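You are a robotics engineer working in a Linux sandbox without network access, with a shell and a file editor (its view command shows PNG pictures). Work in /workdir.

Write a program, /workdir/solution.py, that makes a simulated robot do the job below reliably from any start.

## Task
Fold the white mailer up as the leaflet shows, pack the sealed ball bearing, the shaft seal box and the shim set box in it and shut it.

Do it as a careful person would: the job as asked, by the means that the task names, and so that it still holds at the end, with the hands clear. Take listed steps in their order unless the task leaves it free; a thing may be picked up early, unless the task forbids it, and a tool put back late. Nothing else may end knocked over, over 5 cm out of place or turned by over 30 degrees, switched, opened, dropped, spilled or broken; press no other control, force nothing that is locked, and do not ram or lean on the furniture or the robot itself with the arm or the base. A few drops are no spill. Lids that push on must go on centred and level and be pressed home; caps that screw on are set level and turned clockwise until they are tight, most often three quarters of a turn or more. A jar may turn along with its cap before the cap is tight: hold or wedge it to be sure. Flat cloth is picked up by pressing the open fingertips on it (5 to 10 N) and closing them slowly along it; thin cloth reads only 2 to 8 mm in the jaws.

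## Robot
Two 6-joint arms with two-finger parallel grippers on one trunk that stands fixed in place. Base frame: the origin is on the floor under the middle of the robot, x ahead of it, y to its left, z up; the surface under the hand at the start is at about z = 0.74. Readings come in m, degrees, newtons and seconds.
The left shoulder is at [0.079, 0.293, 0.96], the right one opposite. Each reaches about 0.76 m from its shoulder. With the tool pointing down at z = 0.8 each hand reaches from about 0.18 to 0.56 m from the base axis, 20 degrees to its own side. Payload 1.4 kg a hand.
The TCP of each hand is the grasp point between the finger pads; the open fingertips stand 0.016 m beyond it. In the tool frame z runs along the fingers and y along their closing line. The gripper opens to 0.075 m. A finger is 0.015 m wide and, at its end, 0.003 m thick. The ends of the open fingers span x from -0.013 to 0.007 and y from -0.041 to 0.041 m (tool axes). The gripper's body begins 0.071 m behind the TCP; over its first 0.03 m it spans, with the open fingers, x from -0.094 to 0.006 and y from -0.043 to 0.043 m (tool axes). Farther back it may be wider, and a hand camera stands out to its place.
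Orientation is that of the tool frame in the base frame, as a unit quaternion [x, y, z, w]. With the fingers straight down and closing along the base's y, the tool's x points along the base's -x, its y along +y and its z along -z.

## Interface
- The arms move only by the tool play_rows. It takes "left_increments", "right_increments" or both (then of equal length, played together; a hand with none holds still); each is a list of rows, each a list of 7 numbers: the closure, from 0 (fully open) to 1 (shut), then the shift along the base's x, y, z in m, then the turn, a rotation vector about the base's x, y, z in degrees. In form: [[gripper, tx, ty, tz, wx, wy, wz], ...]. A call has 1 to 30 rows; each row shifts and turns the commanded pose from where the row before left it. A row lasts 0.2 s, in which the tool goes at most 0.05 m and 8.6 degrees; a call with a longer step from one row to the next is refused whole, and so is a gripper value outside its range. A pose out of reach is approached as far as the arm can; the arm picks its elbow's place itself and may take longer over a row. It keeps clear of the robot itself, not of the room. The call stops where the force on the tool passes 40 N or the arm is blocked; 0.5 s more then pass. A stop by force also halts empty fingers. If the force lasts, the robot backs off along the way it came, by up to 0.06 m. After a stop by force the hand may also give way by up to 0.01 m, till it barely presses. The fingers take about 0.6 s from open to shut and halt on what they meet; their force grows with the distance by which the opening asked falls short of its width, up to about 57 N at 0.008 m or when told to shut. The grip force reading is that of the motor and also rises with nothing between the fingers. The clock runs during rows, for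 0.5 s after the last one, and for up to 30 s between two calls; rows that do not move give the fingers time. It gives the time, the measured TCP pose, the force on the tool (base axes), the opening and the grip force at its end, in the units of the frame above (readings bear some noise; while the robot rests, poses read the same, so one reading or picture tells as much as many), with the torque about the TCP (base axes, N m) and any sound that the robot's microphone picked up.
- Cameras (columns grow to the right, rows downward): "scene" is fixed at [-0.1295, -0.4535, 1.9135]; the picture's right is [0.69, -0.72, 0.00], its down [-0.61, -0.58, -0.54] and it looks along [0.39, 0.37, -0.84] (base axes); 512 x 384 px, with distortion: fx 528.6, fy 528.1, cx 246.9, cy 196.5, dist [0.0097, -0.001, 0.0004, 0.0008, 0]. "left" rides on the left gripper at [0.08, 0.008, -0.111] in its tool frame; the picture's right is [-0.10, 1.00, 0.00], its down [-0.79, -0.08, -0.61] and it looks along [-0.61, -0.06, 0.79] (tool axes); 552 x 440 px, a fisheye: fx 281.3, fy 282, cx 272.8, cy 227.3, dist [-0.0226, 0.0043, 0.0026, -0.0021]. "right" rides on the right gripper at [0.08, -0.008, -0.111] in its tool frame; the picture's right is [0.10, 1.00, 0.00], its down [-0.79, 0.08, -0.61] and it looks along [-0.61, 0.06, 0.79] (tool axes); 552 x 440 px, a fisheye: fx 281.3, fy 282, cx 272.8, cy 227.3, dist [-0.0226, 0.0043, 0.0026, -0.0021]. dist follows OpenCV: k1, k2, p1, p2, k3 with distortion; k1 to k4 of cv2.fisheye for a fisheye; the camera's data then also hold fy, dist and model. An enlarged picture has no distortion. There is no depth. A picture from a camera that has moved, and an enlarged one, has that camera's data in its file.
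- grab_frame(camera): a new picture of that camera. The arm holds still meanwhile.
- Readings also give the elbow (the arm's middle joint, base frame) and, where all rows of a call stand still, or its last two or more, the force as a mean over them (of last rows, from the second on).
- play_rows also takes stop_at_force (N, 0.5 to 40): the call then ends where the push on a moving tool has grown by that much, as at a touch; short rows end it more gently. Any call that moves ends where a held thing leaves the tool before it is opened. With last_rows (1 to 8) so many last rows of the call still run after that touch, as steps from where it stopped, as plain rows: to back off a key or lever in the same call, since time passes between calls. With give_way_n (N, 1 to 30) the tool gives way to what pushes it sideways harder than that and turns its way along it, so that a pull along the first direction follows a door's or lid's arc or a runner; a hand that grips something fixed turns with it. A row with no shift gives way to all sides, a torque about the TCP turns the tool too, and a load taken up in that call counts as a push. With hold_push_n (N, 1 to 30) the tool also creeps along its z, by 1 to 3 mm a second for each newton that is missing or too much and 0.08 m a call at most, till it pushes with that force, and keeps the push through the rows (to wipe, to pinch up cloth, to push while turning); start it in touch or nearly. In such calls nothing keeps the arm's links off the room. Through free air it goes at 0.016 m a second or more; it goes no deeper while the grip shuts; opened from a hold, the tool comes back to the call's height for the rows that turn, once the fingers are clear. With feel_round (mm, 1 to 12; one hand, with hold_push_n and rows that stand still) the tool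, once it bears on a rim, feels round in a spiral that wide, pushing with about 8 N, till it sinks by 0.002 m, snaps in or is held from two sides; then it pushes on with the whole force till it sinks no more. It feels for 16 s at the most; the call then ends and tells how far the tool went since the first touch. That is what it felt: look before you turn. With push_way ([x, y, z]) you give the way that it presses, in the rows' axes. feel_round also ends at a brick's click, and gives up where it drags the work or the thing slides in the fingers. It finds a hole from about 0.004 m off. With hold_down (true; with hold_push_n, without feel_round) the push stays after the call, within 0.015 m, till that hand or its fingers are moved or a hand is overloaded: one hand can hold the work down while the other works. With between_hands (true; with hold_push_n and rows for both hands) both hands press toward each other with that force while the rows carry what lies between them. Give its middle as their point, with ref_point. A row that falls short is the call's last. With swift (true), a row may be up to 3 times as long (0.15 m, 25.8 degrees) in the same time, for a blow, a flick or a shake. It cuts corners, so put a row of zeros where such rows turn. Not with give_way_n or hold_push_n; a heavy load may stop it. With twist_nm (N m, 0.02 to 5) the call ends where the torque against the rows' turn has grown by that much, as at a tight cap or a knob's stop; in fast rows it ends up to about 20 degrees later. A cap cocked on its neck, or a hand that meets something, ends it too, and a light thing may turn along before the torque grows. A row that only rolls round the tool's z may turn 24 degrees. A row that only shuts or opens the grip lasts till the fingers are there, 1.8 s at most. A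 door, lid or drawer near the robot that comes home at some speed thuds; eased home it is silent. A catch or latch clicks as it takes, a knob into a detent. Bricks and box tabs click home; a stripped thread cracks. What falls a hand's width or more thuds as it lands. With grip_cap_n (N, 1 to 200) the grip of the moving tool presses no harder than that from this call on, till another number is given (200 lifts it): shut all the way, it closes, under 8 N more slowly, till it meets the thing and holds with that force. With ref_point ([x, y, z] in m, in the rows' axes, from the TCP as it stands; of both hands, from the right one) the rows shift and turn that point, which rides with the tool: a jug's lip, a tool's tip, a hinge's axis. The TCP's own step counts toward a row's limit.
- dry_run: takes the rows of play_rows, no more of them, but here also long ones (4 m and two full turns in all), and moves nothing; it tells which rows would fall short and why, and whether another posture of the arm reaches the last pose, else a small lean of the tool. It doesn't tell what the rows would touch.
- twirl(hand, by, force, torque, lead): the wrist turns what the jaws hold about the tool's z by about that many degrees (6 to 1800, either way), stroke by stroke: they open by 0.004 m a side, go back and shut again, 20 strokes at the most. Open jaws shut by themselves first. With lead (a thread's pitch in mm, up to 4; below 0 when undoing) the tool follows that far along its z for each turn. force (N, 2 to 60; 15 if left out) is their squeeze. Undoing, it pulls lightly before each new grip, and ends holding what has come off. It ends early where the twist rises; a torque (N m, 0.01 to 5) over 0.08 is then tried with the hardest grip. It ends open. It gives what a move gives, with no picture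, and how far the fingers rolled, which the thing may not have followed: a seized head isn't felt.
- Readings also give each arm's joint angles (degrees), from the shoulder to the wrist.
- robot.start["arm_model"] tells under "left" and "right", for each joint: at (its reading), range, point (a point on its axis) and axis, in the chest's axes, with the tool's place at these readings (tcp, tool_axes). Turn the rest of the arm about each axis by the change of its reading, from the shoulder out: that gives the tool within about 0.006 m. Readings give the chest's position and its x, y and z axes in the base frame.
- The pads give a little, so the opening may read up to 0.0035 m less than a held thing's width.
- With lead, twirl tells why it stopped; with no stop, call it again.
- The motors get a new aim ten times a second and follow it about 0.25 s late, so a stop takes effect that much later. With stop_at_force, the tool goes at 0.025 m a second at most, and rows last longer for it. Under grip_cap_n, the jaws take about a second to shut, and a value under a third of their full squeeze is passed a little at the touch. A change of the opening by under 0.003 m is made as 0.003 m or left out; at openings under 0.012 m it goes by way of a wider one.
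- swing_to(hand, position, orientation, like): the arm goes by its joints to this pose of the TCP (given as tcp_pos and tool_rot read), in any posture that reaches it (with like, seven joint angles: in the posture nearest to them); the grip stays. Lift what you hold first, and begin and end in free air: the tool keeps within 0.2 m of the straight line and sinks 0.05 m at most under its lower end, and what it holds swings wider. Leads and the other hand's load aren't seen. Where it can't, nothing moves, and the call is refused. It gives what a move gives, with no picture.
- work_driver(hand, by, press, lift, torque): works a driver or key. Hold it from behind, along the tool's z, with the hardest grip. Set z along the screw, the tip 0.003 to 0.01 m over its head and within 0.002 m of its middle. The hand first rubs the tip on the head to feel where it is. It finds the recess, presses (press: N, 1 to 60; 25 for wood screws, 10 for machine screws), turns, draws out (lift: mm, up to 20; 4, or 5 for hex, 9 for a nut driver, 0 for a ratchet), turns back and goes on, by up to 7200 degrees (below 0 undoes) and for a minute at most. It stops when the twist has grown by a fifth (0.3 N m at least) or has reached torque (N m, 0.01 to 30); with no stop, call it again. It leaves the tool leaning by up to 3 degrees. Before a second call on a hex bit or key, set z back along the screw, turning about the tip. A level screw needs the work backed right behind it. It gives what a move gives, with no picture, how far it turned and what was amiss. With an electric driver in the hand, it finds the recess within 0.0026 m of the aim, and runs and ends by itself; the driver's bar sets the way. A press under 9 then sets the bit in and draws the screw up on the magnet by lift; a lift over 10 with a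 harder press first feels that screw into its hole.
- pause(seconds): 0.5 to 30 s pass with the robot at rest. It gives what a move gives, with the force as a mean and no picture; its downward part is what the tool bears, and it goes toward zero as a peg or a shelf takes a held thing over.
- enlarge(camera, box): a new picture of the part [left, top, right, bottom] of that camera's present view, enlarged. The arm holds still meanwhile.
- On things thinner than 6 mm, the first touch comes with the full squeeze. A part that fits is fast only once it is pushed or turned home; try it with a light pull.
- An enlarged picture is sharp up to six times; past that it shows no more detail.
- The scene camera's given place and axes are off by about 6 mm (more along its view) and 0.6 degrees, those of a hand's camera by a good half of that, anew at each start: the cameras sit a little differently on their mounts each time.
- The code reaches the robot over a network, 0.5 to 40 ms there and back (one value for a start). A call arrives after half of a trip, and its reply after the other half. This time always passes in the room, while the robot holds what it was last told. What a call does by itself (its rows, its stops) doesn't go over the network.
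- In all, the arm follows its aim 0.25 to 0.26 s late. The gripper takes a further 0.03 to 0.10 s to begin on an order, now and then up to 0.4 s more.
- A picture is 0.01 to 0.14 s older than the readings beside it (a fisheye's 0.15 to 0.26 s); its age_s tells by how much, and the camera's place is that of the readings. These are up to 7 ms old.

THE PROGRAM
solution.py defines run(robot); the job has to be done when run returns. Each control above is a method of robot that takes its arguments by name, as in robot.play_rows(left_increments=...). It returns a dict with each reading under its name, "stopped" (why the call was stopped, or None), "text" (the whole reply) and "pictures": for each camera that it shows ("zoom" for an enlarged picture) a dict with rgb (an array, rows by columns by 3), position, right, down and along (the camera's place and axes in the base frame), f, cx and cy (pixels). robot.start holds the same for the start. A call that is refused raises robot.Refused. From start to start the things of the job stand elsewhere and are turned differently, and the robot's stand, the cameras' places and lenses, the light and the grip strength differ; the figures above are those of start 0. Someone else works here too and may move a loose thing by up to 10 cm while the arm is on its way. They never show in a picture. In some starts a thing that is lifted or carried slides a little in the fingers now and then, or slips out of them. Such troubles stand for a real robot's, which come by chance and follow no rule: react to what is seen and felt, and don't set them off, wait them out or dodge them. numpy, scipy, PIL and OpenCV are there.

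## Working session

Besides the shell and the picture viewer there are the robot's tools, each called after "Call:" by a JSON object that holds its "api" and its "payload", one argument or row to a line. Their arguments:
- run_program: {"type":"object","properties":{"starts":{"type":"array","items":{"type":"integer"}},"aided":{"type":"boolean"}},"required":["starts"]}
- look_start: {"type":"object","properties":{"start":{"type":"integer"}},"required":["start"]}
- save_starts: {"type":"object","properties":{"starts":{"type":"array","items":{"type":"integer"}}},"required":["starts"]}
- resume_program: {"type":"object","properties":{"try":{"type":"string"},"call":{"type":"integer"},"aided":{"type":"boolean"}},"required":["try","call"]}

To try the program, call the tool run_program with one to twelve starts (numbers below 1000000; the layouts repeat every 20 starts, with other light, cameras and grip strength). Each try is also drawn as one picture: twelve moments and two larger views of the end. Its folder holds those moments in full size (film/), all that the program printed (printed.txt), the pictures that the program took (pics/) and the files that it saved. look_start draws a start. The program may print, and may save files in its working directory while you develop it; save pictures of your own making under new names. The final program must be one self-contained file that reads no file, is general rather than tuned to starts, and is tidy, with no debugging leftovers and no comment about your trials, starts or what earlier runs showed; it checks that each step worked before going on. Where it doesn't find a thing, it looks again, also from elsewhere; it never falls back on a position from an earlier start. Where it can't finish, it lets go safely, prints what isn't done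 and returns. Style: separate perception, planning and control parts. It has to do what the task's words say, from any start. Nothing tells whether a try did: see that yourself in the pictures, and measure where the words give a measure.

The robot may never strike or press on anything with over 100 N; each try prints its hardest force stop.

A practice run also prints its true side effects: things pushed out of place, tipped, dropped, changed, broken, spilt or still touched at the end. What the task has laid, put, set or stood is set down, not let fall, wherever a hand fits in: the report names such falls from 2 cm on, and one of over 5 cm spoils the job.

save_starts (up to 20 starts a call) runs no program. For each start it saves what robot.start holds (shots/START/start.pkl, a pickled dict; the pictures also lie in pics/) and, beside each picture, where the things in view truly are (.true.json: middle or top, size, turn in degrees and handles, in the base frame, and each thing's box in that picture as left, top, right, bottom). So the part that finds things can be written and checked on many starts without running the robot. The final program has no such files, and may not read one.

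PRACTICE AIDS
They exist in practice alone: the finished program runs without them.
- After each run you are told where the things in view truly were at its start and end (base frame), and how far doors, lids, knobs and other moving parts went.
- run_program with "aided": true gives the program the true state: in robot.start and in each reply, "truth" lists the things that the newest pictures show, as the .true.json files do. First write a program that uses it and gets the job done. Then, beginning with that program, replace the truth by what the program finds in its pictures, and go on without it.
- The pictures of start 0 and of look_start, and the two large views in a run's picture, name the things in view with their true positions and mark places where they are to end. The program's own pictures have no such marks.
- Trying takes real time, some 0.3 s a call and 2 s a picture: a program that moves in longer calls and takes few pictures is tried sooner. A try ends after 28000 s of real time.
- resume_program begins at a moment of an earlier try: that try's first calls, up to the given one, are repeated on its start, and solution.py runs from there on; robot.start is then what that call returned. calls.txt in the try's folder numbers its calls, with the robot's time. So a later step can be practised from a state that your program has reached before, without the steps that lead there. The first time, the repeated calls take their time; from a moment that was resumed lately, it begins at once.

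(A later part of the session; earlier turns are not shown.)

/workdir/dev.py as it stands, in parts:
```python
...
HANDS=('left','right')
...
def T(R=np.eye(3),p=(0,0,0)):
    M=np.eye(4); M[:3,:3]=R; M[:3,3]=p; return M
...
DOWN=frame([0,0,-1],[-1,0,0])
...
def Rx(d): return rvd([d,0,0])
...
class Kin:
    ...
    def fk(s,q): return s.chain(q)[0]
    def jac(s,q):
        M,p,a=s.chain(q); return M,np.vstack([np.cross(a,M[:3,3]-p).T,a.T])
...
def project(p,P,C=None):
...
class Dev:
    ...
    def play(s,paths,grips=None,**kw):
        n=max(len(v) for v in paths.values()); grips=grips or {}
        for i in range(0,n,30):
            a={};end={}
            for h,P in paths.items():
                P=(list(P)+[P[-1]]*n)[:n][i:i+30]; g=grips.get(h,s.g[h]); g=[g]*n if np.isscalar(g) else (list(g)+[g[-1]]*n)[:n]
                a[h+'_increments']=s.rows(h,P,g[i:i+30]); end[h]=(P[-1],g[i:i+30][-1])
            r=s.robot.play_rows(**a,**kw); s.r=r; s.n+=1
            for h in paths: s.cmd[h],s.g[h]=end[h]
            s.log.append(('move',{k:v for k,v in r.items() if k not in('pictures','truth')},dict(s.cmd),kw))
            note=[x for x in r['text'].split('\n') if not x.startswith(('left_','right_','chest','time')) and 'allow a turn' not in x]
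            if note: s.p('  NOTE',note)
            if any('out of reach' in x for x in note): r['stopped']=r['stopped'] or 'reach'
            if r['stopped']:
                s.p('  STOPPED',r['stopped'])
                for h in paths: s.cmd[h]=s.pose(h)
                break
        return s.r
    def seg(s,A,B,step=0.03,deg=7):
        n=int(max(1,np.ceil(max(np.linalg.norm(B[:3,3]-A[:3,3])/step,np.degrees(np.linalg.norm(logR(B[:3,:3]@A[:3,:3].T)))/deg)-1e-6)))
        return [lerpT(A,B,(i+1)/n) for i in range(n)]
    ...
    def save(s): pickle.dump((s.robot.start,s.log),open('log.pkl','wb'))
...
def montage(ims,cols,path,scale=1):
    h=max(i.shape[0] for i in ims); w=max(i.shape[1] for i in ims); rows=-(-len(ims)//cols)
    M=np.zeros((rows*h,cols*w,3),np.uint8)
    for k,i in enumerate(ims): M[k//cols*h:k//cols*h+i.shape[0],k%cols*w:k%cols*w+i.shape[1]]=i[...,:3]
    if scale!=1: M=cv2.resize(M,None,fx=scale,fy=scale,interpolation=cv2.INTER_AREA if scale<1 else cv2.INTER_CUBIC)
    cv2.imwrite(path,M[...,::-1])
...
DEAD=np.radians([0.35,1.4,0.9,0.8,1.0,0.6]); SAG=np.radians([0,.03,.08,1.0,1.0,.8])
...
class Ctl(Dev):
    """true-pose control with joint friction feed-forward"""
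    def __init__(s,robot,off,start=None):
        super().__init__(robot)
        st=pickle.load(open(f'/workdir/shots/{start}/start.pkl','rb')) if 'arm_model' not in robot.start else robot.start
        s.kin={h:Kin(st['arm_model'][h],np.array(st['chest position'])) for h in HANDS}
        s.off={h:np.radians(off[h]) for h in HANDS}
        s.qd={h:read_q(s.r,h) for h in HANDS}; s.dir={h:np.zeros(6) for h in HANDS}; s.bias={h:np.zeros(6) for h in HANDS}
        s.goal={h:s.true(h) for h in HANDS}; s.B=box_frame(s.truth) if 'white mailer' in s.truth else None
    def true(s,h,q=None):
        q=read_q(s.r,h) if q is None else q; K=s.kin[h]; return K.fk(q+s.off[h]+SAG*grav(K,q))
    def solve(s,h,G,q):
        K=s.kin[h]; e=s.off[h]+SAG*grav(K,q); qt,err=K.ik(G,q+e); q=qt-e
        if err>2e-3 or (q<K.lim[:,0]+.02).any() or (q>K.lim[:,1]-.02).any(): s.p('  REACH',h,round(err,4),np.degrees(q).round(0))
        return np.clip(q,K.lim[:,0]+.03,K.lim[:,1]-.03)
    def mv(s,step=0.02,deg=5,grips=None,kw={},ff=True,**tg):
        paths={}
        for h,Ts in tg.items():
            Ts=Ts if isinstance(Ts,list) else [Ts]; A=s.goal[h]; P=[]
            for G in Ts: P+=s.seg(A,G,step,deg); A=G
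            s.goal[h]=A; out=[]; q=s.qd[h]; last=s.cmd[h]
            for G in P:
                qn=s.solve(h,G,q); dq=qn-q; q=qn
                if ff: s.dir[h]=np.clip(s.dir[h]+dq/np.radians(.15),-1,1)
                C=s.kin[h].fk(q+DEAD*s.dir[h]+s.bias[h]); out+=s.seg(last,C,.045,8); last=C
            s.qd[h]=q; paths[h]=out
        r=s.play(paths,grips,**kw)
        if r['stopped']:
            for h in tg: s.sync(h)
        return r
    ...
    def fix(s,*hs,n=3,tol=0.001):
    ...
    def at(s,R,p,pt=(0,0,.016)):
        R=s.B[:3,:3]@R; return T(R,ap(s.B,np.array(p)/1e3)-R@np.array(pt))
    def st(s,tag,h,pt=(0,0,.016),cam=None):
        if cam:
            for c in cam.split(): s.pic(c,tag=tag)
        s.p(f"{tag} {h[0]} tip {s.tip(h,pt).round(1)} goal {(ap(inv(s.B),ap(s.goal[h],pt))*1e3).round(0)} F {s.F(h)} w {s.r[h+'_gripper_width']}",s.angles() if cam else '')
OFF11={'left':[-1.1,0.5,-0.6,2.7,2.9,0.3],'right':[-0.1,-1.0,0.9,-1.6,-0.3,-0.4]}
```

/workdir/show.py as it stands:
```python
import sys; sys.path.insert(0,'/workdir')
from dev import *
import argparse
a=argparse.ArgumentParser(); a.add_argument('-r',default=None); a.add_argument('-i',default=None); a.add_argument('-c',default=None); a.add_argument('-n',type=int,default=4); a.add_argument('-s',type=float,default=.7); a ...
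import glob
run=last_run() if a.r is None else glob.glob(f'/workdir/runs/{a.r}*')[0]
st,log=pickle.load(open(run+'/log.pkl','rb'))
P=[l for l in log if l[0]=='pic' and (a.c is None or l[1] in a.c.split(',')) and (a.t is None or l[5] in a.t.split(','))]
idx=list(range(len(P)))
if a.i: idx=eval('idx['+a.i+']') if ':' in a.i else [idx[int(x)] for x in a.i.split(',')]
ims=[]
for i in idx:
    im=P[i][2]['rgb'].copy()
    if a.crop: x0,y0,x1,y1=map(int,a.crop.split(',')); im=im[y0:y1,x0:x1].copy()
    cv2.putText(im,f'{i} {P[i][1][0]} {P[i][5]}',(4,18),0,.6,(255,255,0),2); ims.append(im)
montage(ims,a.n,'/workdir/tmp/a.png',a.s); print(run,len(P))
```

Call:
{"api": "run_program", "payload": {
  "starts": [11],
  "aided": true
}}

```text
start 11: the program ran to its end; ended at 15 s after 39 calls; force stops 0; side effects: none; picture: runs/011_start11/film.png
truly, at the start (base frame, m): white mailer middle [0.331, -0.001, 0.741], turned -90.0 degrees; sealed ball bearing middle [0.477, 0.334, 0.75], turned -121.0 degrees; white mailer inside top [0.335, -0.001, 0.743], turned -90.0 degrees; shaft seal box middle [0.584, -0.193, 0.749], turned -78.0 degrees; shim set box middle [0.42, -0.291, 0.748], turned 17.0 degrees; white mailer right outer wall middle [0.331, -0.131, 0.741], turned to 0.0 degrees (shut 90.0, open 0.0); white mailer right wall top middle [0.331, -0.166, 0.741], turned to 0.0 degrees (shut 90.0, open 0.0); white mailer right front ear middle [0.239, -0.123, 0.741], turned to -0.0 degrees (shut 90.0, open 0.0); white mailer right inner wall middle [0.331, -0.2, 0.741], turned to 0.0 degrees (shut 90.0, open 0.0); white mailer right back ear middle [0.423, -0.123, 0.741], turned to 0.0 degrees (shut 90.0, open 0.0); white mailer left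 front ear middle [0.24, 0.122, 0.741], turned to -0.0 degrees (shut 90.0, open 0.0); white mailer front wall middle [0.238, -0.001, 0.741], turned to 0.0 degrees (shut 90.0, open 0.0); white mailer left outer wall middle [0.331, 0.129, 0.741], turned to 0.0 degrees (shut 90.0, open 0.0); white mailer left wall top middle [0.331, 0.164, 0.741], turned to 0.0 degrees (shut 90.0, open 0.0); white mailer back wall middle [0.424, -0.001, 0.741], turned to -0.0 degrees (shut 90.0, open 0.0); white mailer left inner wall middle [0.332, 0.198, 0.741], turned to 0.0 degrees (shut 90.0, open 0.0)
truly, at the end (base frame, m): white mailer middle [0.331, -0.001, 0.741], turned -90.0 degrees; sealed ball bearing middle [0.477, 0.334, 0.75], turned -121.0 degrees; white mailer inside top [0.335, -0.001, 0.743], turned -90.0 degrees; shaft seal box middle [0.584, -0.193, 0.749], turned -78.0 degrees; shim set box middle [0.42, -0.291, 0.748], turned 17.0 degrees; white mailer left outer wall middle [0.331, 0.129, 0.741], turned to 0.0 degrees (shut 90.0, open 0.0); white mailer right outer wall middle [0.331, -0.131, 0.741], turned to 0.0 degrees (shut 90.0, open 0.0); white mailer left wall top middle [0.331, 0.164, 0.741], turned to 0.0 degrees (shut 90.0, open 0.0); white mailer right wall top middle [0.331, -0.166, 0.741], turned to 0.0 degrees (shut 90.0, open 0.0); white mailer right inner wall middle [0.331, -0.2, 0.741], turned to 0.0 degrees (shut 90.0, open 0.0); white mailer left inner wall middle [0.332, 0.198, 0.741], turned to 0.0 degrees (shut 90.0, open 0.0); white mailer left front ear middle [0.24, 0.122, 0.741], turned to -0.0 degrees (shut 90.0, open 0.0); white mailer left back ear middle [0.423, 0.121, 0.741], turned to 0.0 degrees (shut 90.0, open 0.0); white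 mailer right front ear middle [0.239, -0.123, 0.741], turned to -0.0 degrees (shut 90.0, open 0.0); white mailer right back ear middle [0.423, -0.123, 0.741], turned to 0.0 degrees (shut 90.0, open 0.0); white mailer front wall middle [0.238, -0.001, 0.741], turned to 0.0 degrees (shut 90.0, open 0.0)
truly, parts that move: white mailer right outer wall turns from 90 (shut) to 0 (open) degrees: 0 at the start, 0 to 0 on the way, 0 at the end; white mailer right wall top turns from 90 (shut) to 0 (open) degrees: 0 at the start, 0 to 0 on the way, 0 at the end; white mailer right front ear turns from 90 (shut) to 0 (open) degrees: -0 at the start, -0 to -0 on the way, -0 at the end; white mailer right inner wall turns from 90 (shut) to 0 (open) degrees: 0 at the start, 0 to 0 on the way, 0 at the end; white mailer right back ear turns from 90 (shut) to 0 (open) degrees: 0 at the start, 0 to 0 on the way, 0 at the end; white mailer left front ear turns from 90 (shut) to 0 (open) degrees: -0 at the start, -0 to -0 on the way, -0 at the end; white mailer front wall turns from 90 (shut) to 0 (open) degrees: 0 at the start, 0 to 0 on the way, 0 at the end; white mailer left outer wall turns from 90 (shut) to 0 (open) degrees: 0 at the start, 0 to 0 on the way, 0 at the end
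```

```bash
cd /workdir; cat $(ls -d runs/* | tail -1)/log.txt | cut -c1-130
```

```text
0 down 0.756 0.171 (18, "the arm would meet the robot's body", 0.007, 0.0)
0 down 0.79 0.171 (18, "the arm would meet the robot's body", 0.007, 0.0)
0 down 0.83 0.172 (18, "the arm would meet the robot's body", 0.008, 0.0)
0 down 0.87 0.172 (18, "the arm would meet the robot's body", 0.008, 0.0)
0 down 0.91 None (None, 'every row is in reach')
0 y90 0.756 0.228 (11, "the arm would meet the robot's body", 0.008, 0.0)
0 y90 0.79 0.228 (11, "the arm would meet the robot's body", 0.008, 0.0)
0 y90 0.83 0.216 (12, "the arm would meet the robot's body", 0.004, 0.0)
0 y90 0.87 0.206 (14, "the arm would meet the robot's body", 0.01, 0.0)
0 y90 0.91 None (None, 'every row is in reach')
0 y170 0.756 0.268 (6, "the arm would meet the robot's body", 0.008, 0.0)
0 y170 0.79 0.268 (6, "the arm would meet the robot's body", 0.008, 0.0)
0 y170 0.83 0.217 (12, "the arm would meet the robot's body", 0.005, 0.0)
0 y170 0.87 0.179 (17, "the arm would meet the robot's body", 0.007, 0.0)
0 y170 0.91 None (None, 'every row is in reach')
0 y90t20 0.756 0.248 (8, "the arm would meet the robot's body", 0.004, 0.0)
0 y90t20 0.79 0.248 (8, "the arm would meet the robot's body", 0.004, 0.0)
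0 y90t20 0.83 0.24 (9, "the arm would meet the robot's body", 0.004, 0.0)
0 y90t20 0.87 0.206 (14, "the arm would meet the robot's body", 0.01, 0.0)
0 y90t20 0.91 None (None, 'every row is in reach')
1 y90 0.756 0.208 (13, "the arm would meet the robot's body", 0.004, 0.0)
1 y90 0.79 0.202 (14, "the arm would meet the robot's body", 0.006, 0.0)
1 y90 0.83 0.177 (17, "the arm would meet the robot's body", 0.005, 0.0)
1 y90 0.87 0.167 (19, "the arm would meet the robot's body", 0.011, 0.0)
1 y90 0.91 None (None, 'every row is in reach')
[0.3218 0.105  0.8513]
0 down -0.053 (8, 'the arm would meet the other arm', 0.009, 0.0)
0 y90 -0.065 (6, 'the arm would meet the other arm', 0.005, 0.0)
0 t30 0.032 (18, 'the arm would meet the other arm', 0.004, 0.0)
1 down -0.053 (8, 'the arm would meet the other arm', 0.009, 0.0)
1 y90 -0.065 (6, 'the arm would meet the other arm', 0.005, 0.0)
1 t30 0.032 (18, 'the arm would meet the other arm', 0.004, 0.0)
```

```bash
cd /workdir
python3 - <<'EOF'
s=open('dev.py').read()
s=s.replace("def mv(s,step=0.02,deg=5,grips=None,kw={},ff=True,**tg):","def mv(s,step=0.02,deg=5,grips=None,kw={},ff=True,force={},**tg):")
s=s.replace("""            for G in P:
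                qn=s.solve(h,G,q); dq=qn-q; q=qn
                if ff: s.dir[h]=np.clip(s.dir[h]+dq/np.radians(.15),-1,1)
                C=s.kin[h].fk(q+DEAD*s.dir[h]+s.bias[h]); out+=s.seg(last,C,.045,8); last=C""","""            F0=s.force[h]; F1=s.B[:3,:3]@np.array(force[h],float) if h in force else F0; s.force[h]=F1
            if h in force: P=P+[P[-1]]*max(0,3-len(P))
            for i,G in enumerate(P):
                qn=s.solve(h,G,q); dq=qn-q; q=qn
                if ff: s.dir[h]=np.clip(s.dir[h]+dq/np.radians(.15),-1,1)
                F=F0+(F1-F0)*min(1,(i+1)/3); M,Jm=s.kin[h].jac(q); tau=Jm.T@np.r_[F,np.cross(M[:3,:3]@s.pt[h],F)]
                C=s.kin[h].fk(q+DEAD*s.dir[h]+s.bias[h]+tau/KP); out+=s.seg(last,C,.045,8); last=C""")
s=s.replace("        s.goal={h:s.true(h)","        s.force={h:np.zeros(3) for h in HANDS}; s.pt={h:np.array([0,0,.016]) for h in HANDS}\n        s.goal={h:s.true(h)")
s=s.replace("DEAD=np","KP=np.array([75,75,75,10,10,10.]); DEAD=np")
s=s.replace("""        R=s.B[:3,:3]@R; return""","""        R=s.B[:3,:3]@R; return""")
open('dev.py','w').write(s)
EOF
cat > solution.py <<'EOF'
import sys; sys.path.insert(0,'/workdir')
from dev import *
def run(robot):
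    d=Ctl(robot,OFF11)
    try: exp(d)
    finally: d.save()
def exp(d):
    RL=Rx(-40)@DOWN
    lo=(0,-0.02,0.016); d.pt['right']=np.array(lo)
    RR=Rx(15)@DOWN
    U=88
    d.mv(left=d.at(RL,[80,50,30]),right=d.at(RR,[U,-162,30],lo),grips={'left':1,'right':1-40/75})
    d.mv(left=d.at(RL,[80,50,8]),right=d.at(RR,[U,-162,8],lo),step=.01)
    d.fix('left','right')
    d.mv(left=d.at(RL,[80,50,2]),step=.004); d.mv(left=d.at(RL,[80,50,2]),force={'left':[0,0,-12]})
    d.st('hold','left')
    def arc(a,r): return [U,-94.8-r*np.cos(np.radians(a)),r*np.sin(np.radians(a))+1.3]
    d.mv(right=[d.at(RR,[U,-162,-.5],lo),d.at(RR,[U,-152,0],lo)],step=.004)
    d.mv(right=d.at(RR,[U,-152,0],lo),force={'right':[0,4,0]})
    d.st(f'in','right',lo,'right')
    d.mv(right=[d.at(RR,arc(a,57.5),lo) for a in (5,10,15,20,25,30)],step=.005)
    d.st(f'up','right',lo,'right')
    d.mv(right=[d.at(RR,[U,-125,25],lo),d.at(RR,[U,-112,25],lo)],step=.005,force={'right':[0,0,0]})
    d.st(f'up','right',lo,'right')
    d.mv(right=[d.at(RR,[U,-155,10],lo)],step=.01)
    d.st(f'rel','right',lo,'right')
    for a in (90,110,130,150,170):
        P=[d.at(RR,[U,-135,12],lo),d.at(RR,[U,-115,35],lo)]+[d.at(RR,arc(b,42),lo) for b in range(80,a+1,10)]
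        d.mv(right=P,step=.01)
        d.st(f'fold{a}','right',lo,'right')
        d.mv(right=P[::-1]+[d.at(RR,[U,-150,12],lo)],step=.015)
        d.st(f'rel','right',lo,'right')
        d.robot.pause(seconds=10)
        d.st(f'wait','right',lo,'right')
EOF
```

```text
(no output)
```

Call:
{"api": "run_program", "payload": {
  "starts": [11],
  "aided": true
}}

```text
start 11: the program ran to its end; ended at 103 s after 46 calls; force stops 0; side effects: kit mailer back is still touched; kit mailer right back ear is still touched; picture: runs/012_start11/film.png
truly, at the start (base frame, m): white mailer middle [0.331, -0.001, 0.741], turned -90.0 degrees; sealed ball bearing middle [0.477, 0.334, 0.75], turned -121.0 degrees; white mailer inside top [0.335, -0.001, 0.743], turned -90.0 degrees; shaft seal box middle [0.584, -0.193, 0.749], turned -78.0 degrees; shim set box middle [0.42, -0.291, 0.748], turned 17.0 degrees; white mailer right outer wall middle [0.331, -0.131, 0.741], turned to 0.0 degrees (shut 90.0, open 0.0); white mailer right wall top middle [0.331, -0.166, 0.741], turned to 0.0 degrees (shut 90.0, open 0.0); white mailer right front ear middle [0.239, -0.123, 0.741], turned to -0.0 degrees (shut 90.0, open 0.0); white mailer right inner wall middle [0.331, -0.2, 0.741], turned to 0.0 degrees (shut 90.0, open 0.0); white mailer right back ear middle [0.423, -0.123, 0.741], turned to 0.0 degrees (shut 90.0, open 0.0); white mailer left front ear middle [0.24, 0.122, 0.741], turned to -0.0 degrees (shut 90.0, open 0.0); white mailer front wall middle [0.238, -0.001, 0.741], turned to 0.0 degrees (shut 90.0, open 0.0); white mailer left outer wall middle [0.331, 0.129, 0.741], turned to 0.0 degrees (shut 90.0, open 0.0); white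 mailer left wall top middle [0.331, 0.164, 0.741], turned to 0.0 degrees (shut 90.0, open 0.0); white mailer back wall middle [0.424, -0.001, 0.741], turned to -0.0 degrees (shut 90.0, open 0.0); white mailer left inner wall middle [0.332, 0.198, 0.741], turned to 0.0 degrees (shut 90.0, open 0.0)
truly, at the end (base frame, m): white mailer middle [0.331, -0.001, 0.742], turned -90.0 degrees; sealed ball bearing middle [0.477, 0.334, 0.75], turned -121.0 degrees; white mailer inside top [0.335, -0.001, 0.743], turned -90.0 degrees; shaft seal box middle [0.584, -0.193, 0.749], turned -78.0 degrees; shim set box middle [0.42, -0.291, 0.748], turned 17.0 degrees; white mailer right back ear middle [0.423, -0.113, 0.763], turned to 51.9 degrees (shut 90.0, open 0.0); white mailer back wall middle [0.424, -0.001, 0.741], turned to -0.0 degrees (shut 90.0, open 0.0); white mailer left back ear middle [0.423, 0.122, 0.742], turned to 0.0 degrees (shut 90.0, open 0.0); white mailer right outer wall middle [0.331, -0.131, 0.742], turned to -0.0 degrees (shut 90.0, open 0.0); white mailer right wall top middle [0.331, -0.165, 0.742], turned to -0.0 degrees (shut 90.0, open 0.0); white mailer right lid wing middle [0.516, -0.111, 0.742], turned to 0.0 degrees (shut 90.0, open 0.0); white mailer lid middle [0.516, -0.001, 0.741], turned to 0.0 degrees (shut 90.0, open 0.0); white mailer right inner wall middle [0.331, -0.2, 0.742], turned to -0.0 degrees (shut 90.0, open 0.0); white mailer left outer wall middle [0.331, 0.129, 0.742], turned to 0.0 degrees (shut 90.0, open 0.0); white mailer left lid wing middle [0.517, 0.109, 0.742], turned to 0.0 degrees (shut 90.0, open 0.0); white mailer left wall top middle [0.332, 0.164, 0.742], turned to -0.0 degrees (shut 90.0, open 0.0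)
truly, parts that move: white mailer right outer wall turns from 90 (shut) to 0 (open) degrees: 0 at the start, 0 to 0 on the way, -0 at the end; white mailer right wall top turns from 90 (shut) to 0 (open) degrees: 0 at the start, 0 to 0 on the way, -0 at the end; white mailer right front ear turns from 90 (shut) to 0 (open) degrees: -0 at the start, -0 to -0 on the way, -0 at the end; white mailer right inner wall turns from 90 (shut) to 0 (open) degrees: 0 at the start, 0 to 0 on the way, -0 at the end; white mailer right back ear turns from 90 (shut) to 0 (open) degrees: 0 at the start, 0 to 167.6 on the way, 51.9 at the end; white mailer left front ear turns from 90 (shut) to 0 (open) degrees: -0 at the start, -0 to -0 on the way, -0 at the end; white mailer front wall turns from 90 (shut) to 0 (open) degrees: 0 at the start, 0 to 0 on the way, 0 at the end; white mailer left outer wall turns from 90 (shut) to 0 (open) degrees: 0 at the start, 0 to 0 on the way, 0 at the end
```

```bash
cd /workdir; cat $(ls -d runs/* | tail -1)/log.txt; python3 show.py -i 1,2,3,4,5,10,16,17
```

```text
hold l tip [75.9 52.  -2.8] goal [80. 50.  2.] F [-1.2 -1.9 12.1] w 0.0 
in r tip [  89.2 -149.4    0.4] goal [  88. -152.    0.] F [-4.  -4.1  2.3] w 0.0403  box [0.331, -0.001, 0.742] -90.0 t0
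up r tip [  89.5 -143.5   26.5] goal [  88. -145.   30.] F [ 0.  -4.6 -0.7] w 0.0403 RBE=26 box [0.331, -0.001, 0.742] -90.0 t0
up r tip [  88.9 -144.6   21.6] goal [  88. -112.   25.] F [-3.5 -7.1  2.9] w 0.0405 RBE=22 box [0.331, -0.001, 0.742] -90.0 t0
rel r tip [  86.2 -154.9    8.1] goal [  88. -155.   10.] F [ 2.9  0.5 -1. ] w 0.04 RBE=10 box [0.331, -0.001, 0.742] -90.0 t0
fold90 r tip [  90.  -130.8   41.5] goal [ 88. -95.  43.] F [-0.9 -7.5  4.9] w 0.0405 RBE=47 box [0.331, -0.001, 0.742] -90.0 t0
rel r tip [  85.3 -151.5    9.3] goal [  88. -150.   12.] F [ 1.8  1.1 -1.8] w 0.04 RBE=15 box [0.331, -0.001, 0.742] -90.0 t0
wait r tip [  85.3 -151.5    9.3] goal [  88. -150.   12.] F [ 1.8  1.1 -1.8] w 0.04 RBE=15 box [0.331, -0.001, 0.742] -90.0 t0
fold110 r tip [ 89.5 -90.5  39.4] goal [ 88. -80.  41.] F [-2.3 -3.3  0.2] w 0.04 RBE=96 box [0.331, -0.001, 0.742] -90.0 t0
rel r tip [  88.  -151.    10.8] goal [  88. -150.   12.] F [ 3.1  0.6 -0.2] w 0.04 RBE=46 box [0.331, -0.001, 0.742] -90.0 t0
wait r tip [  88.  -151.    10.8] goal [  88. -150.   12.] F [ 3.1  0.6 -0.2] w 0.04 RBE=45 box [0.331, -0.001, 0.742] -90.0 t0
fold130 r tip [ 89.1 -73.7  34.7] goal [ 88. -68.  33.] F [-2.3 -2.3  0.5] w 0.04 RBE=122 box [0.331, -0.001, 0.742] -90.0 t0
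rel r tip [  86.6 -148.1   11.5] goal [  88. -150.   12.] F [1.7 1.  0.6] w 0.04 RBE=53 box [0.331, -0.001, 0.742] -90.0 t0
wait r tip [  86.6 -148.1   11.5] goal [  88. -150.   12.] F [1.7 1.  0.6] w 0.04 RBE=53 box [0.331, -0.001, 0.742] -90.0 t0
fold150 r tip [ 90.  -61.7  24.4] goal [ 88. -58.  22.] F [-2.4 -1.3  1.2] w 0.04 RBE=146 box [0.331, -0.001, 0.742] -90.0 t0
rel r tip [  88.4 -150.4   11. ] goal [  88. -150.   12.] F [1.7 0.1 0.1] w 0.04 RBE=48 box [0.331, -0.001, 0.742] -90.0 t0
wait r tip [  88.4 -150.4   11. ] goal [  88. -150.   12.] F [1.7 0.1 0.1] w 0.04 RBE=48 box [0.331, -0.001, 0.742] -90.0 t0
fold170 r tip [ 90.3 -55.3  10.9] goal [ 88. -53.   9.] F [-2.3 -2.4  2.1] w 0.04 RBE=168 box [0.331, -0.001, 0.742] -90.0 t0
rel r tip [  90.5 -149.2   12.6] goal [  88. -150.   12.] F [ 1.6  1.4 -0.2] w 0.04 RBE=52 box [0.331, -0.001, 0.742] -90.0 t0
wait r tip [  90.5 -149.2   12.6] goal [  88. -150.   12.] F [ 1.6  1.4 -0.2] w 0.04 RBE=52 box [0.331, -0.001, 0.742] -90.0 t0
/workdir/runs/012_start11 19
```

View /workdir/tmp/a.png

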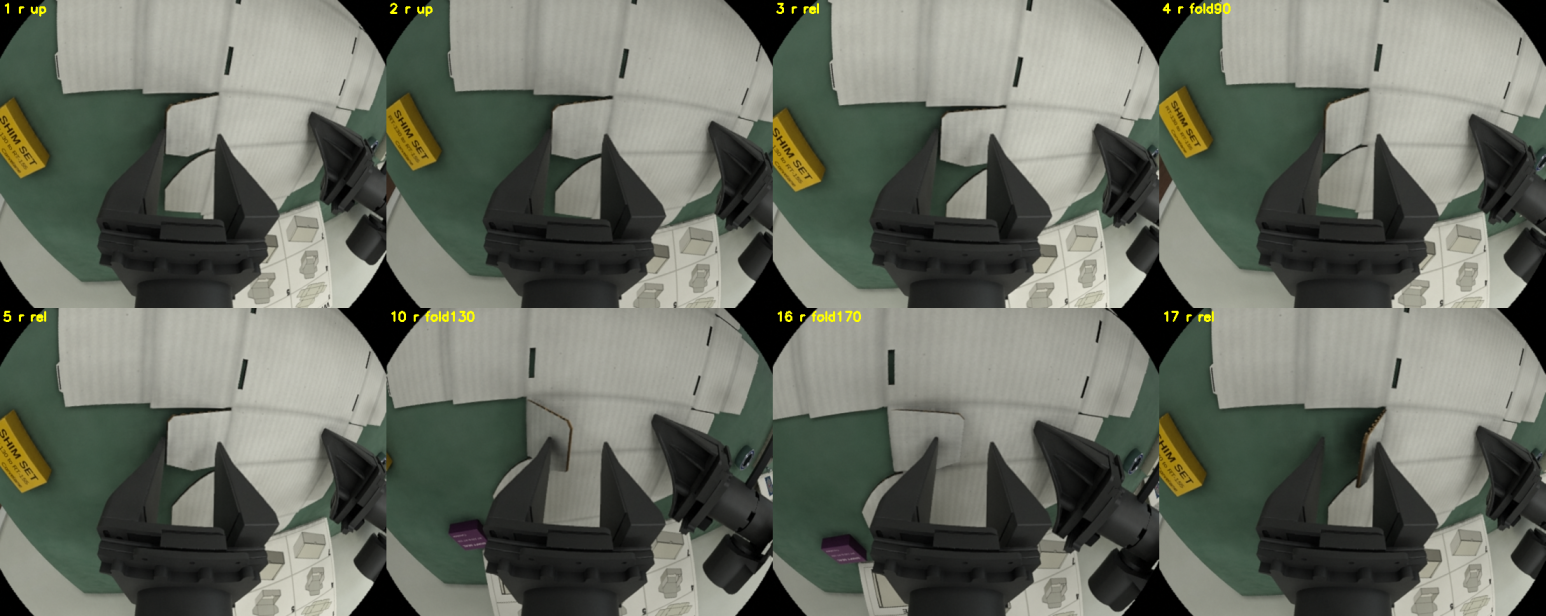

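```bash
cd /workdir; cat > solution.py <<'EOF'
import sys; sys.path.insert(0,'/workdir')
from dev import *
def run(robot):
    d=Ctl(robot,OFF11)
    try: exp(d)
    finally: d.save()
def exp(d):
    RL=Rx(-40)@DOWN
    lo=(0,-0.0375,0.016); d.pt['right']=np.array(lo)
    RR=Rx(20)@DOWN
    U=88
    d.mv(left=d.at(RL,[80,70,30]),right=d.at(RR,[U,-162,30],lo),grips={'left':1})
    d.mv(left=d.at(RL,[80,70,8]),right=d.at(RR,[U,-162,8],lo),step=.01)
    d.fix('left','right')
    d.mv(left=d.at(RL,[80,70,2]),step=.004); d.mv(left=d.at(RL,[80,70,2]),force={'left':[0,0,-12]})
    def arc(a,r): return [U,-94.8-r*np.cos(np.radians(a)),r*np.sin(np.radians(a))+1.3]
    d.mv(right=[d.at(RR,[U,-162,-.5],lo),d.at(RR,[U,-152,0],lo)],step=.004)
    d.mv(right=d.at(RR,[U,-152,0],lo),force={'right':[0,4,0]})
    d.mv(right=[d.at(RR,arc(a,57.5),lo) for a in range(5,61,5)],step=.005)
    d.st(f'up','right',lo,'right')
    d.mv(right=[d.at(RR,[U,-150,30],lo)],step=.01,force={'right':[0,0,0]})
    d.mv(right=[d.at(RR,[U,-150,5],lo)],step=.01)
    d.st(f'rel','right',lo,'right')
    for a in (70,90,110,130,150,170,170):
        P=[d.at(RR,arc(b,42),lo) for b in range(10,a+1,10)]
        d.mv(right=P,step=.01)
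        d.st(f'fold{a}','right',lo,'right')
        d.mv(right=P[::-1][:-2],step=.015)
        d.st(f'rel','right',lo,'right')
        d.robot.pause(seconds=10)
        d.st(f'wait','right',lo,'right')
    for i in range(3):
        d.robot.pause(seconds=30)
        d.st(f'wait','right',lo,'right')
    d.mv(right=P,step=.01); d.robot.pause(seconds=30)
    d.mv(right=P[::-1][:-2],step=.015)
    d.st(f'rel after hold','right',lo,'right'); d.robot.pause(seconds=30);d.st(f'wait','right',lo,'right')
EOF
```

```text
(no output)
```

Call:
{"api": "run_program", "payload": {
  "starts": [11],
  "aided": true
}}

```text
start 11: the program ran to its end; ended at 297 s after 68 calls; force stops 0; side effects: kit mailer back is still touched; picture: runs/013_start11/film.png
truly, at the start (base frame, m): white mailer middle [0.331, -0.001, 0.741], turned -90.0 degrees; sealed ball bearing middle [0.477, 0.334, 0.75], turned -121.0 degrees; white mailer inside top [0.335, -0.001, 0.743], turned -90.0 degrees; shaft seal box middle [0.584, -0.193, 0.749], turned -78.0 degrees; shim set box middle [0.42, -0.291, 0.748], turned 17.0 degrees; white mailer right outer wall middle [0.331, -0.131, 0.741], turned to 0.0 degrees (shut 90.0, open 0.0); white mailer right wall top middle [0.331, -0.166, 0.741], turned to 0.0 degrees (shut 90.0, open 0.0); white mailer right front ear middle [0.239, -0.123, 0.741], turned to -0.0 degrees (shut 90.0, open 0.0); white mailer right inner wall middle [0.331, -0.2, 0.741], turned to 0.0 degrees (shut 90.0, open 0.0); white mailer right back ear middle [0.423, -0.123, 0.741], turned to 0.0 degrees (shut 90.0, open 0.0); white mailer left front ear middle [0.24, 0.122, 0.741], turned to -0.0 degrees (shut 90.0, open 0.0); white mailer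 front wall middle [0.238, -0.001, 0.741], turned to 0.0 degrees (shut 90.0, open 0.0); white mailer left outer wall middle [0.331, 0.129, 0.741], turned to 0.0 degrees (shut 90.0, open 0.0); white mailer left wall top middle [0.331, 0.164, 0.741], turned to 0.0 degrees (shut 90.0, open 0.0); white mailer back wall middle [0.424, -0.001, 0.741], turned to -0.0 degrees (shut 90.0, open 0.0); white mailer left inner wall middle [0.332, 0.198, 0.741], turned to 0.0 degrees (shut 90.0, open 0.0)
truly, at the end (base frame, m): white mailer middle [0.331, -0.001, 0.742], turned -90.0 degrees; sealed ball bearing middle [0.477, 0.334, 0.75], turned -121.0 degrees; white mailer inside top [0.335, -0.001, 0.743], turned -90.0 degrees; shaft seal box middle [0.584, -0.193, 0.749], turned -78.0 degrees; shim set box middle [0.42, -0.291, 0.748], turned 17.0 degrees; white mailer right back ear middle [0.423, -0.123, 0.743], turned to 2.6 degrees (shut 90.0, open 0.0); white mailer left back ear middle [0.423, 0.121, 0.742], turned to 0.0 degrees (shut 90.0, open 0.0); white mailer back wall middle [0.424, -0.001, 0.741], turned to -0.0 degrees (shut 90.0, open 0.0); white mailer right outer wall middle [0.331, -0.131, 0.742], turned to -0.0 degrees (shut 90.0, open 0.0); white mailer left outer wall middle [0.331, 0.129, 0.742], turned to 0.0 degrees (shut 90.0, open 0.0); white mailer right lid wing middle [0.516, -0.112, 0.742], turned to 0.0 degrees (shut 90.0, open 0.0); white mailer left lid wing middle [0.517, 0.109, 0.742], turned to 0.0 degrees (shut 90.0, open 0.0); white mailer right wall top middle [0.331, -0.166, 0.742], turned to -0.0 degrees (shut 90.0, open 0.0); white mailer lid middle [0.516, -0.001, 0.741], turned to 0.0 degrees (shut 90.0, open 0.0); white mailer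 left wall top middle [0.332, 0.164, 0.742], turned to -0.0 degrees (shut 90.0, open 0.0); white mailer right inner wall middle [0.331, -0.2, 0.742], turned to 0.0 degrees (shut 90.0, open 0.0)
truly, parts that move: white mailer right outer wall turns from 90 (shut) to 0 (open) degrees: 0 at the start, 0 to 0 on the way, -0 at the end; white mailer right wall top turns from 90 (shut) to 0 (open) degrees: 0 at the start, 0 to 0 on the way, -0 at the end; white mailer right front ear turns from 90 (shut) to 0 (open) degrees: -0 at the start, -0 to -0 on the way, -0 at the end; white mailer right inner wall turns from 90 (shut) to 0 (open) degrees: 0 at the start, 0 to 0 on the way, 0 at the end; white mailer right back ear turns from 90 (shut) to 0 (open) degrees: 0 at the start, 0 to 2.8 on the way, 2.6 at the end; white mailer left front ear turns from 90 (shut) to 0 (open) degrees: -0 at the start, -0 to -0 on the way, -0 at the end; white mailer front wall turns from 90 (shut) to 0 (open) degrees: 0 at the start, 0 to 0 on the way, 0 at the end; white mailer left outer wall turns from 90 (shut) to 0 (open) degrees: 0 at the start, 0 to 0 on the way, 0 at the end
```

```bash
cd /workdir; cat $(ls -d runs/* | tail -1)/log.txt | sed 's/box.*//'
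```

```text
up r tip [  90.5 -105.9   47.6] goal [  88. -124.   51.] F [-0.3 -0.6 -2.2] w 0.075 RBE=3 
rel r tip [  84.5 -143.3    5.8] goal [  88. -150.    5.] F [0.3 0.6 0.8] w 0.075 RBE=3 
fold70 r tip [  86.7 -111.    31.4] goal [  88. -109.   41.] F [-0.2 -0.6 -1.4] w 0.075 RBE=3 
rel r tip [  85.2 -131.1   20. ] goal [  88. -131.   22.] F [0.8 0.1 1.1] w 0.075 RBE=3 
wait r tip [  85.2 -131.1   20. ] goal [  88. -131.   22.] F [0.8 0.1 1.1] w 0.075 RBE=3 
fold90 r tip [ 88.8 -94.7  39.8] goal [ 88. -95.  43.] F [-3.7 -1.2  0.1] w 0.075 RBE=3 
rel r tip [  86.6 -131.4   20.2] goal [  88. -131.   22.] F [0.5 0.7 0.5] w 0.075 RBE=3 
wait r tip [  86.6 -131.4   20.2] goal [  88. -131.   22.] F [0.5 0.7 0.5] w 0.075 RBE=3 
fold110 r tip [ 90.3 -80.6  38.8] goal [ 88. -80.  41.] F [-2.7 -0.8 -0.3] w 0.075 RBE=3 
rel r tip [  84.8 -131.8   18.8] goal [  88. -131.   22.] F [0.3 0.8 0.8] w 0.075 RBE=3 
wait r tip [  84.8 -131.8   18.8] goal [  88. -131.   22.] F [0.3 0.8 0.8] w 0.075 RBE=3 
fold130 r tip [ 87.4 -69.3  33.1] goal [ 88. -68.  33.] F [-2.3 -1.9  0.5] w 0.075 RBE=3 
rel r tip [  84.1 -130.2   19. ] goal [  88. -131.   22.] F [ 0.6 -0.1  0.4] w 0.075 RBE=3 
wait r tip [  84.1 -130.2   19. ] goal [  88. -131.   22.] F [ 0.6 -0.1  0.4] w 0.075 RBE=3 
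fold150 r tip [ 87.8 -61.5  21.9] goal [ 88. -58.  22.] F [-3.  -2.1  0.5] w 0.075 RBE=3 
rel r tip [  85.4 -132.3   18.3] goal [  88. -131.   22.] F [ 0.5 -0.1  0.4] w 0.075 RBE=3 
wait r tip [  85.4 -132.3   18.3] goal [  88. -131.   22.] F [ 0.5 -0.1  0.4] w 0.075 RBE=3 
fold170 r tip [ 85.6 -56.8   8.1] goal [ 88. -53.   9.] F [-3.4 -1.7  0.6] w 0.075 RBE=3 
rel r tip [  85.5 -131.7   19.5] goal [  88. -131.   22.] F [2.3 0.6 0.9] w 0.075 RBE=3 
wait r tip [  85.5 -131.7   19.5] goal [  88. -131.   22.] F [2.3 0.6 0.9] w 0.075 RBE=3 
fold170 r tip [ 88.5 -55.2   9.9] goal [ 88. -53.   9.] F [-2.2 -1.1  2.1] w 0.075 RBE=3 
rel r tip [  86.7 -131.5   19.9] goal [  88. -131.   22.] F [ 1.1 -0.3  1.4] w 0.075 RBE=3 
wait r tip [  86.7 -131.5   19.9] goal [  88. -131.   22.] F [ 1.1 -0.3  1.4] w 0.075 RBE=3 
wait r tip [  86.7 -131.5   19.9] goal [  88. -131.   22.] F [ 1.1 -0.3  1.4] w 0.075 RBE=3 
wait r tip [  86.7 -131.5   19.9] goal [  88. -131.   22.] F [ 1.1 -0.3  1.4] w 0.075 RBE=3 
wait r tip [  86.7 -131.5   19.9] goal [  88. -131.   22.] F [ 1.1 -0.3  1.4] w 0.075 RBE=3 
rel after hold r tip [  86.2 -131.7   21.5] goal [  88. -131.   22.] F [ 0.8 -0.4  1.2] w 0.075 RBE=3 
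wait r tip [  86.2 -131.7   21.5] goal [  88. -131.   22.] F [ 0.8 -0.4  1.2] w 0.075 RBE=3 
```

```bash
cd /workdir; python3 - <<'EOF'
s=open('solution.py').read()
a=s.index("    d.mv(right=[d.at(RR,[U,-162,-.5]"); b=s.index("    d.mv(right=[d.at(RR,[U,-150,30]")
s=s[:a]+"""    for k in range(3):
        d.mv(right=[d.at(RR,[U,-160,6],lo),d.at(RR,[U,-160,-1.5],lo)],step=.004)
        d.st(f'down','right',lo)
        d.mv(right=d.at(RR,[U,-151,-1],lo),force={'right':[0,7,0]},step=.003)
        d.st(f'in','right',lo)
        d.mv(right=[d.at(RR,arc(a,57.5),lo) for a in range(5,61,5)],step=.005,force={'right':[0,5,0]})
        d.st(f'up','right',lo,'right')
        if d.truth['right back ear']['now']>30: break
        d.mv(right=d.at(RR,[U,-165,30],lo),force={'right':[0,0,0]})
"""+s[b:]
s=s.replace("for i in range(3):\n        d.robot.pause","for i in range(2):\n        d.robot.pause")
open('solution.py','w').write(s)
EOF
```

```text
(no output)
```

Call:
{"api": "run_program", "payload": {
  "starts": [11],
  "aided": true
}}

```text
start 11: the program ran to its end; ended at 276 s after 71 calls; force stops 0; side effects: kit mailer back is still touched; picture: runs/014_start11/film.png
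truly, at the start (base frame, m): white mailer middle [0.331, -0.001, 0.741], turned -90.0 degrees; sealed ball bearing middle [0.477, 0.334, 0.75], turned -121.0 degrees; white mailer inside top [0.335, -0.001, 0.743], turned -90.0 degrees; shaft seal box middle [0.584, -0.193, 0.749], turned -78.0 degrees; shim set box middle [0.42, -0.291, 0.748], turned 17.0 degrees; white mailer right outer wall middle [0.331, -0.131, 0.741], turned to 0.0 degrees (shut 90.0, open 0.0); white mailer right wall top middle [0.331, -0.166, 0.741], turned to 0.0 degrees (shut 90.0, open 0.0); white mailer right front ear middle [0.239, -0.123, 0.741], turned to -0.0 degrees (shut 90.0, open 0.0); white mailer right inner wall middle [0.331, -0.2, 0.741], turned to 0.0 degrees (shut 90.0, open 0.0); white mailer right back ear middle [0.423, -0.123, 0.741], turned to 0.0 degrees (shut 90.0, open 0.0); white mailer left front ear middle [0.24, 0.122, 0.741], turned to -0.0 degrees (shut 90.0, open 0.0); white mailer front wall middle [0.238, -0.001, 0.741], turned to 0.0 degrees (shut 90.0, open 0.0); white mailer left outer wall middle [0.331, 0.129, 0.741], turned to 0.0 degrees (shut 90.0, open 0.0); white mailer left wall top middle [0.331, 0.164, 0.741], turned to 0.0 degrees (shut 90.0, open 0.0); white mailer back wall middle [0.424, -0.001, 0.741], turned to -0.0 degrees (shut 90.0, open 0.0); white mailer left inner wall middle [0.332, 0.198, 0.741], turned to 0.0 degrees (shut 90.0, open 0.0)
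truly, at the end (base frame, m): white mailer middle [0.332, 0.001, 0.742], turned -90.0 degrees; sealed ball bearing middle [0.477, 0.334, 0.75], turned -121.0 degrees; white mailer inside top [0.336, 0.001, 0.743], turned -90.0 degrees; shaft seal box middle [0.584, -0.193, 0.749], turned -78.0 degrees; shim set box middle [0.42, -0.291, 0.748], turned 17.0 degrees; white mailer right back ear middle [0.423, -0.088, 0.768], turned to 101.4 degrees (shut 90.0, open 0.0); white mailer left back ear middle [0.423, 0.124, 0.742], turned to 0.0 degrees (shut 90.0, open 0.0); white mailer back wall middle [0.425, 0.001, 0.741], turned to -0.0 degrees (shut 90.0, open 0.0); white mailer right outer wall middle [0.332, -0.129, 0.742], turned to -0.0 degrees (shut 90.0, open 0.0); white mailer left outer wall middle [0.332, 0.131, 0.742], turned to 0.0 degrees (shut 90.0, open 0.0); white mailer right lid wing middle [0.517, -0.109, 0.742], turned to 0.0 degrees (shut 90.0, open 0.0); white mailer left lid wing middle [0.517, 0.112, 0.742], turned to 0.0 degrees (shut 90.0, open 0.0); white mailer right wall top middle [0.332, -0.164, 0.742], turned to -0.0 degrees (shut 90.0, open 0.0); white mailer lid middle [0.516, 0.001, 0.741], turned to 0.0 degrees (shut 90.0, open 0.0); white mailer left wall top middle [0.332, 0.166, 0.742], turned to -0.0 degrees (shut 90.0, open 0.0); white mailer right inner wall middle [0.332, -0.198, 0.742], turned to 0.0 degrees (shut 90.0, open 0.0)
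truly, parts that move: white mailer right outer wall turns from 90 (shut) to 0 (open) degrees: 0 at the start, 0 to 0 on the way, -0 at the end; white mailer right wall top turns from 90 (shut) to 0 (open) degrees: 0 at the start, 0 to 0 on the way, -0 at the end; white mailer right front ear turns from 90 (shut) to 0 (open) degrees: -0 at the start, -0 to -0 on the way, -0 at the end; white mailer right inner wall turns from 90 (shut) to 0 (open) degrees: 0 at the start, 0 to 0 on the way, 0 at the end; white mailer right back ear turns from 90 (shut) to 0 (open) degrees: 0 at the start, 0 to 168.8 on the way, 101.4 at the end; white mailer left front ear turns from 90 (shut) to 0 (open) degrees: -0 at the start, -0 to -0 on the way, -0 at the end; white mailer front wall turns from 90 (shut) to 0 (open) degrees: 0 at the start, 0 to 0 on the way, 0 at the end; white mailer left outer wall turns from 90 (shut) to 0 (open) degrees: 0 at the start, 0 to 0 on the way, 0 at the end
```

```bash
cd /workdir; cat $(ls -d runs/* | tail -1)/log.txt | sed 's/box.*//; s/goal [^F]*//'
```

```text
down r tip [  87.9 -160.4   -0.1] F [ 0.9 -1.8  5.7] w 0.075 
in r tip [  89.  -146.6    0.3] F [-2.8 -7.5  1.3] w 0.075 
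up r tip [ 92.4 -99.5  51.7] F [ 0.7 -0.5 -0.7] w 0.075 RBE=4 
down r tip [  87.2 -155.1    0.1] F [ 0.8 -0.4  2.8] w 0.075 
in r tip [  87.8 -145.4    0.5] F [-3.7 -8.7  3.1] w 0.075 
up r tip [  89.4 -107.8   45.6] F [ 0.1 -0.9 -2. ] w 0.075 RBE=71 
rel r tip [  85.2 -145.4    4.7] F [ 0.7 -0.2  1.2] w 0.075 RBE=34 
fold70 r tip [  87.  -114.5   30.5] F [-0.9 -1.2 -2.4] w 0.075 RBE=60 
rel r tip [  86.  -131.7   20.9] F [0.8 0.5 0.9] w 0.075 RBE=42 
wait r tip [  86.  -131.7   20.9] F [0.8 0.5 0.9] w 0.075 RBE=42 
fold90 r tip [  86.9 -100.9   37.3] F [-1.9 -2.1 -0.5] w 0.075 RBE=78 
rel r tip [  85.4 -130.5   20.7] F [-0.6  0.   1. ] w 0.075 RBE=43 
wait r tip [  85.4 -130.5   20.7] F [-0.6  0.   1. ] w 0.075 RBE=43 
fold110 r tip [ 88.  -86.7  38.3] F [-3.1 -3.1 -0.8] w 0.075 RBE=99 
rel r tip [  87.5 -129.1   22. ] F [-0.2 -0.4  0.3] w 0.075 RBE=49 
wait r tip [  87.5 -129.1   22. ] F [-0.2 -0.4  0.3] w 0.075 RBE=49 
fold130 r tip [ 88.2 -72.1  33.1] F [-1.8 -2.2  1.3] w 0.075 RBE=124 
rel r tip [  87.4 -130.    20.9] F [0.7 0.8 0.8] w 0.075 RBE=63 
wait r tip [  87.4 -130.    20.9] F [0.7 0.8 0.8] w 0.075 RBE=63 
fold150 r tip [ 88.7 -60.9  23.3] F [-2.6 -2.7  1.3] w 0.075 RBE=146 
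rel r tip [  87.3 -130.1   20.6] F [1.3 2.2 1. ] w 0.075 RBE=75 
wait r tip [  87.3 -130.1   20.6] F [1.3 2.2 1. ] w 0.075 RBE=75 
fold170 r tip [ 88.3 -54.7  10.3] F [-2.1 -0.8  1.4] w 0.075 RBE=168 
rel r tip [  84.7 -131.6   18.8] F [0.8 0.8 1. ] w 0.075 RBE=88 
wait r tip [  84.7 -131.6   18.8] F [0.8 0.8 1. ] w 0.075 RBE=88 
fold170 r tip [ 88.  -55.7   9.7] F [-2.  -1.9  1.2] w 0.075 RBE=169 
rel r tip [  85.7 -131.8   19.2] F [-0.6  0.4  0.8] w 0.075 RBE=92 
wait r tip [  85.7 -131.8   19.2] F [-0.6  0.4  0.8] w 0.075 RBE=92 
wait r tip [  85.7 -131.8   19.2] F [-0.6  0.4  0.8] w 0.075 RBE=92 
wait r tip [  85.7 -131.8   19.2] F [-0.6  0.4  0.8] w 0.075 RBE=92 
rel after hold r tip [  87.4 -129.9   21.9] F [0.4 1.1 0.4] w 0.075 RBE=101 
wait r tip [  87.4 -129.9   21.9] F [0.4 1.1 0.4] w 0.075 RBE=101 
```

```bash
cd /workdir
cat > tmp/survey.py <<'EOF'
import sys; sys.path.insert(0,'/workdir')
from dev import *
s=0.003; xs=np.arange(0.95,0.05,-s); ys=np.arange(0.55,-0.55,-s)
X,Y=np.meshgrid(xs,ys,indexing='ij'); P=np.stack([X,Y,X*0+0.74],-1)
ims=[]
for k in range(20):
    d=pickle.load(open(f'shots/{k}/start.pkl','rb'))
    out=np.zeros(X.shape+(3,),np.uint8)
    for c in ('right','left','scene'):
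        p=d['pictures'][c]; q=project(p,P).astype(np.float32)
        im=cv2.remap(p['rgb'],q[...,0],q[...,1],cv2.INTER_LINEAR).astype(int)
        good=(im[...,1]>im[...,0]*1.15)&(im[...,1]>30)
        m=(im.max(-1)>60)|good|(out.max(-1)==0)
        if c=='scene': m&=~((out[...,1]>out[...,0]*1.15)&(out[...,1]>30))
        out[m]=im[m]
    for x in (0.165,0.3,0.4,0.5,0.6,0.7): cv2.line(out,(0,int((0.95-x)/s)),(400,int((0.95-x)/s)),(255,0,0) if x in(0.165,0.6) else (255,255,0),1)
    cv2.line(out,(int(.55/s),0),(int(.55/s),400),(255,255,0),1)
    cv2.putText(out,str(k),(4,24),0,.9,(255,0,255),2); ims.append(out)
montage(ims,5,'tmp/a.png')
EOF
python3 tmp/survey.py
```

```text
(no output)
```

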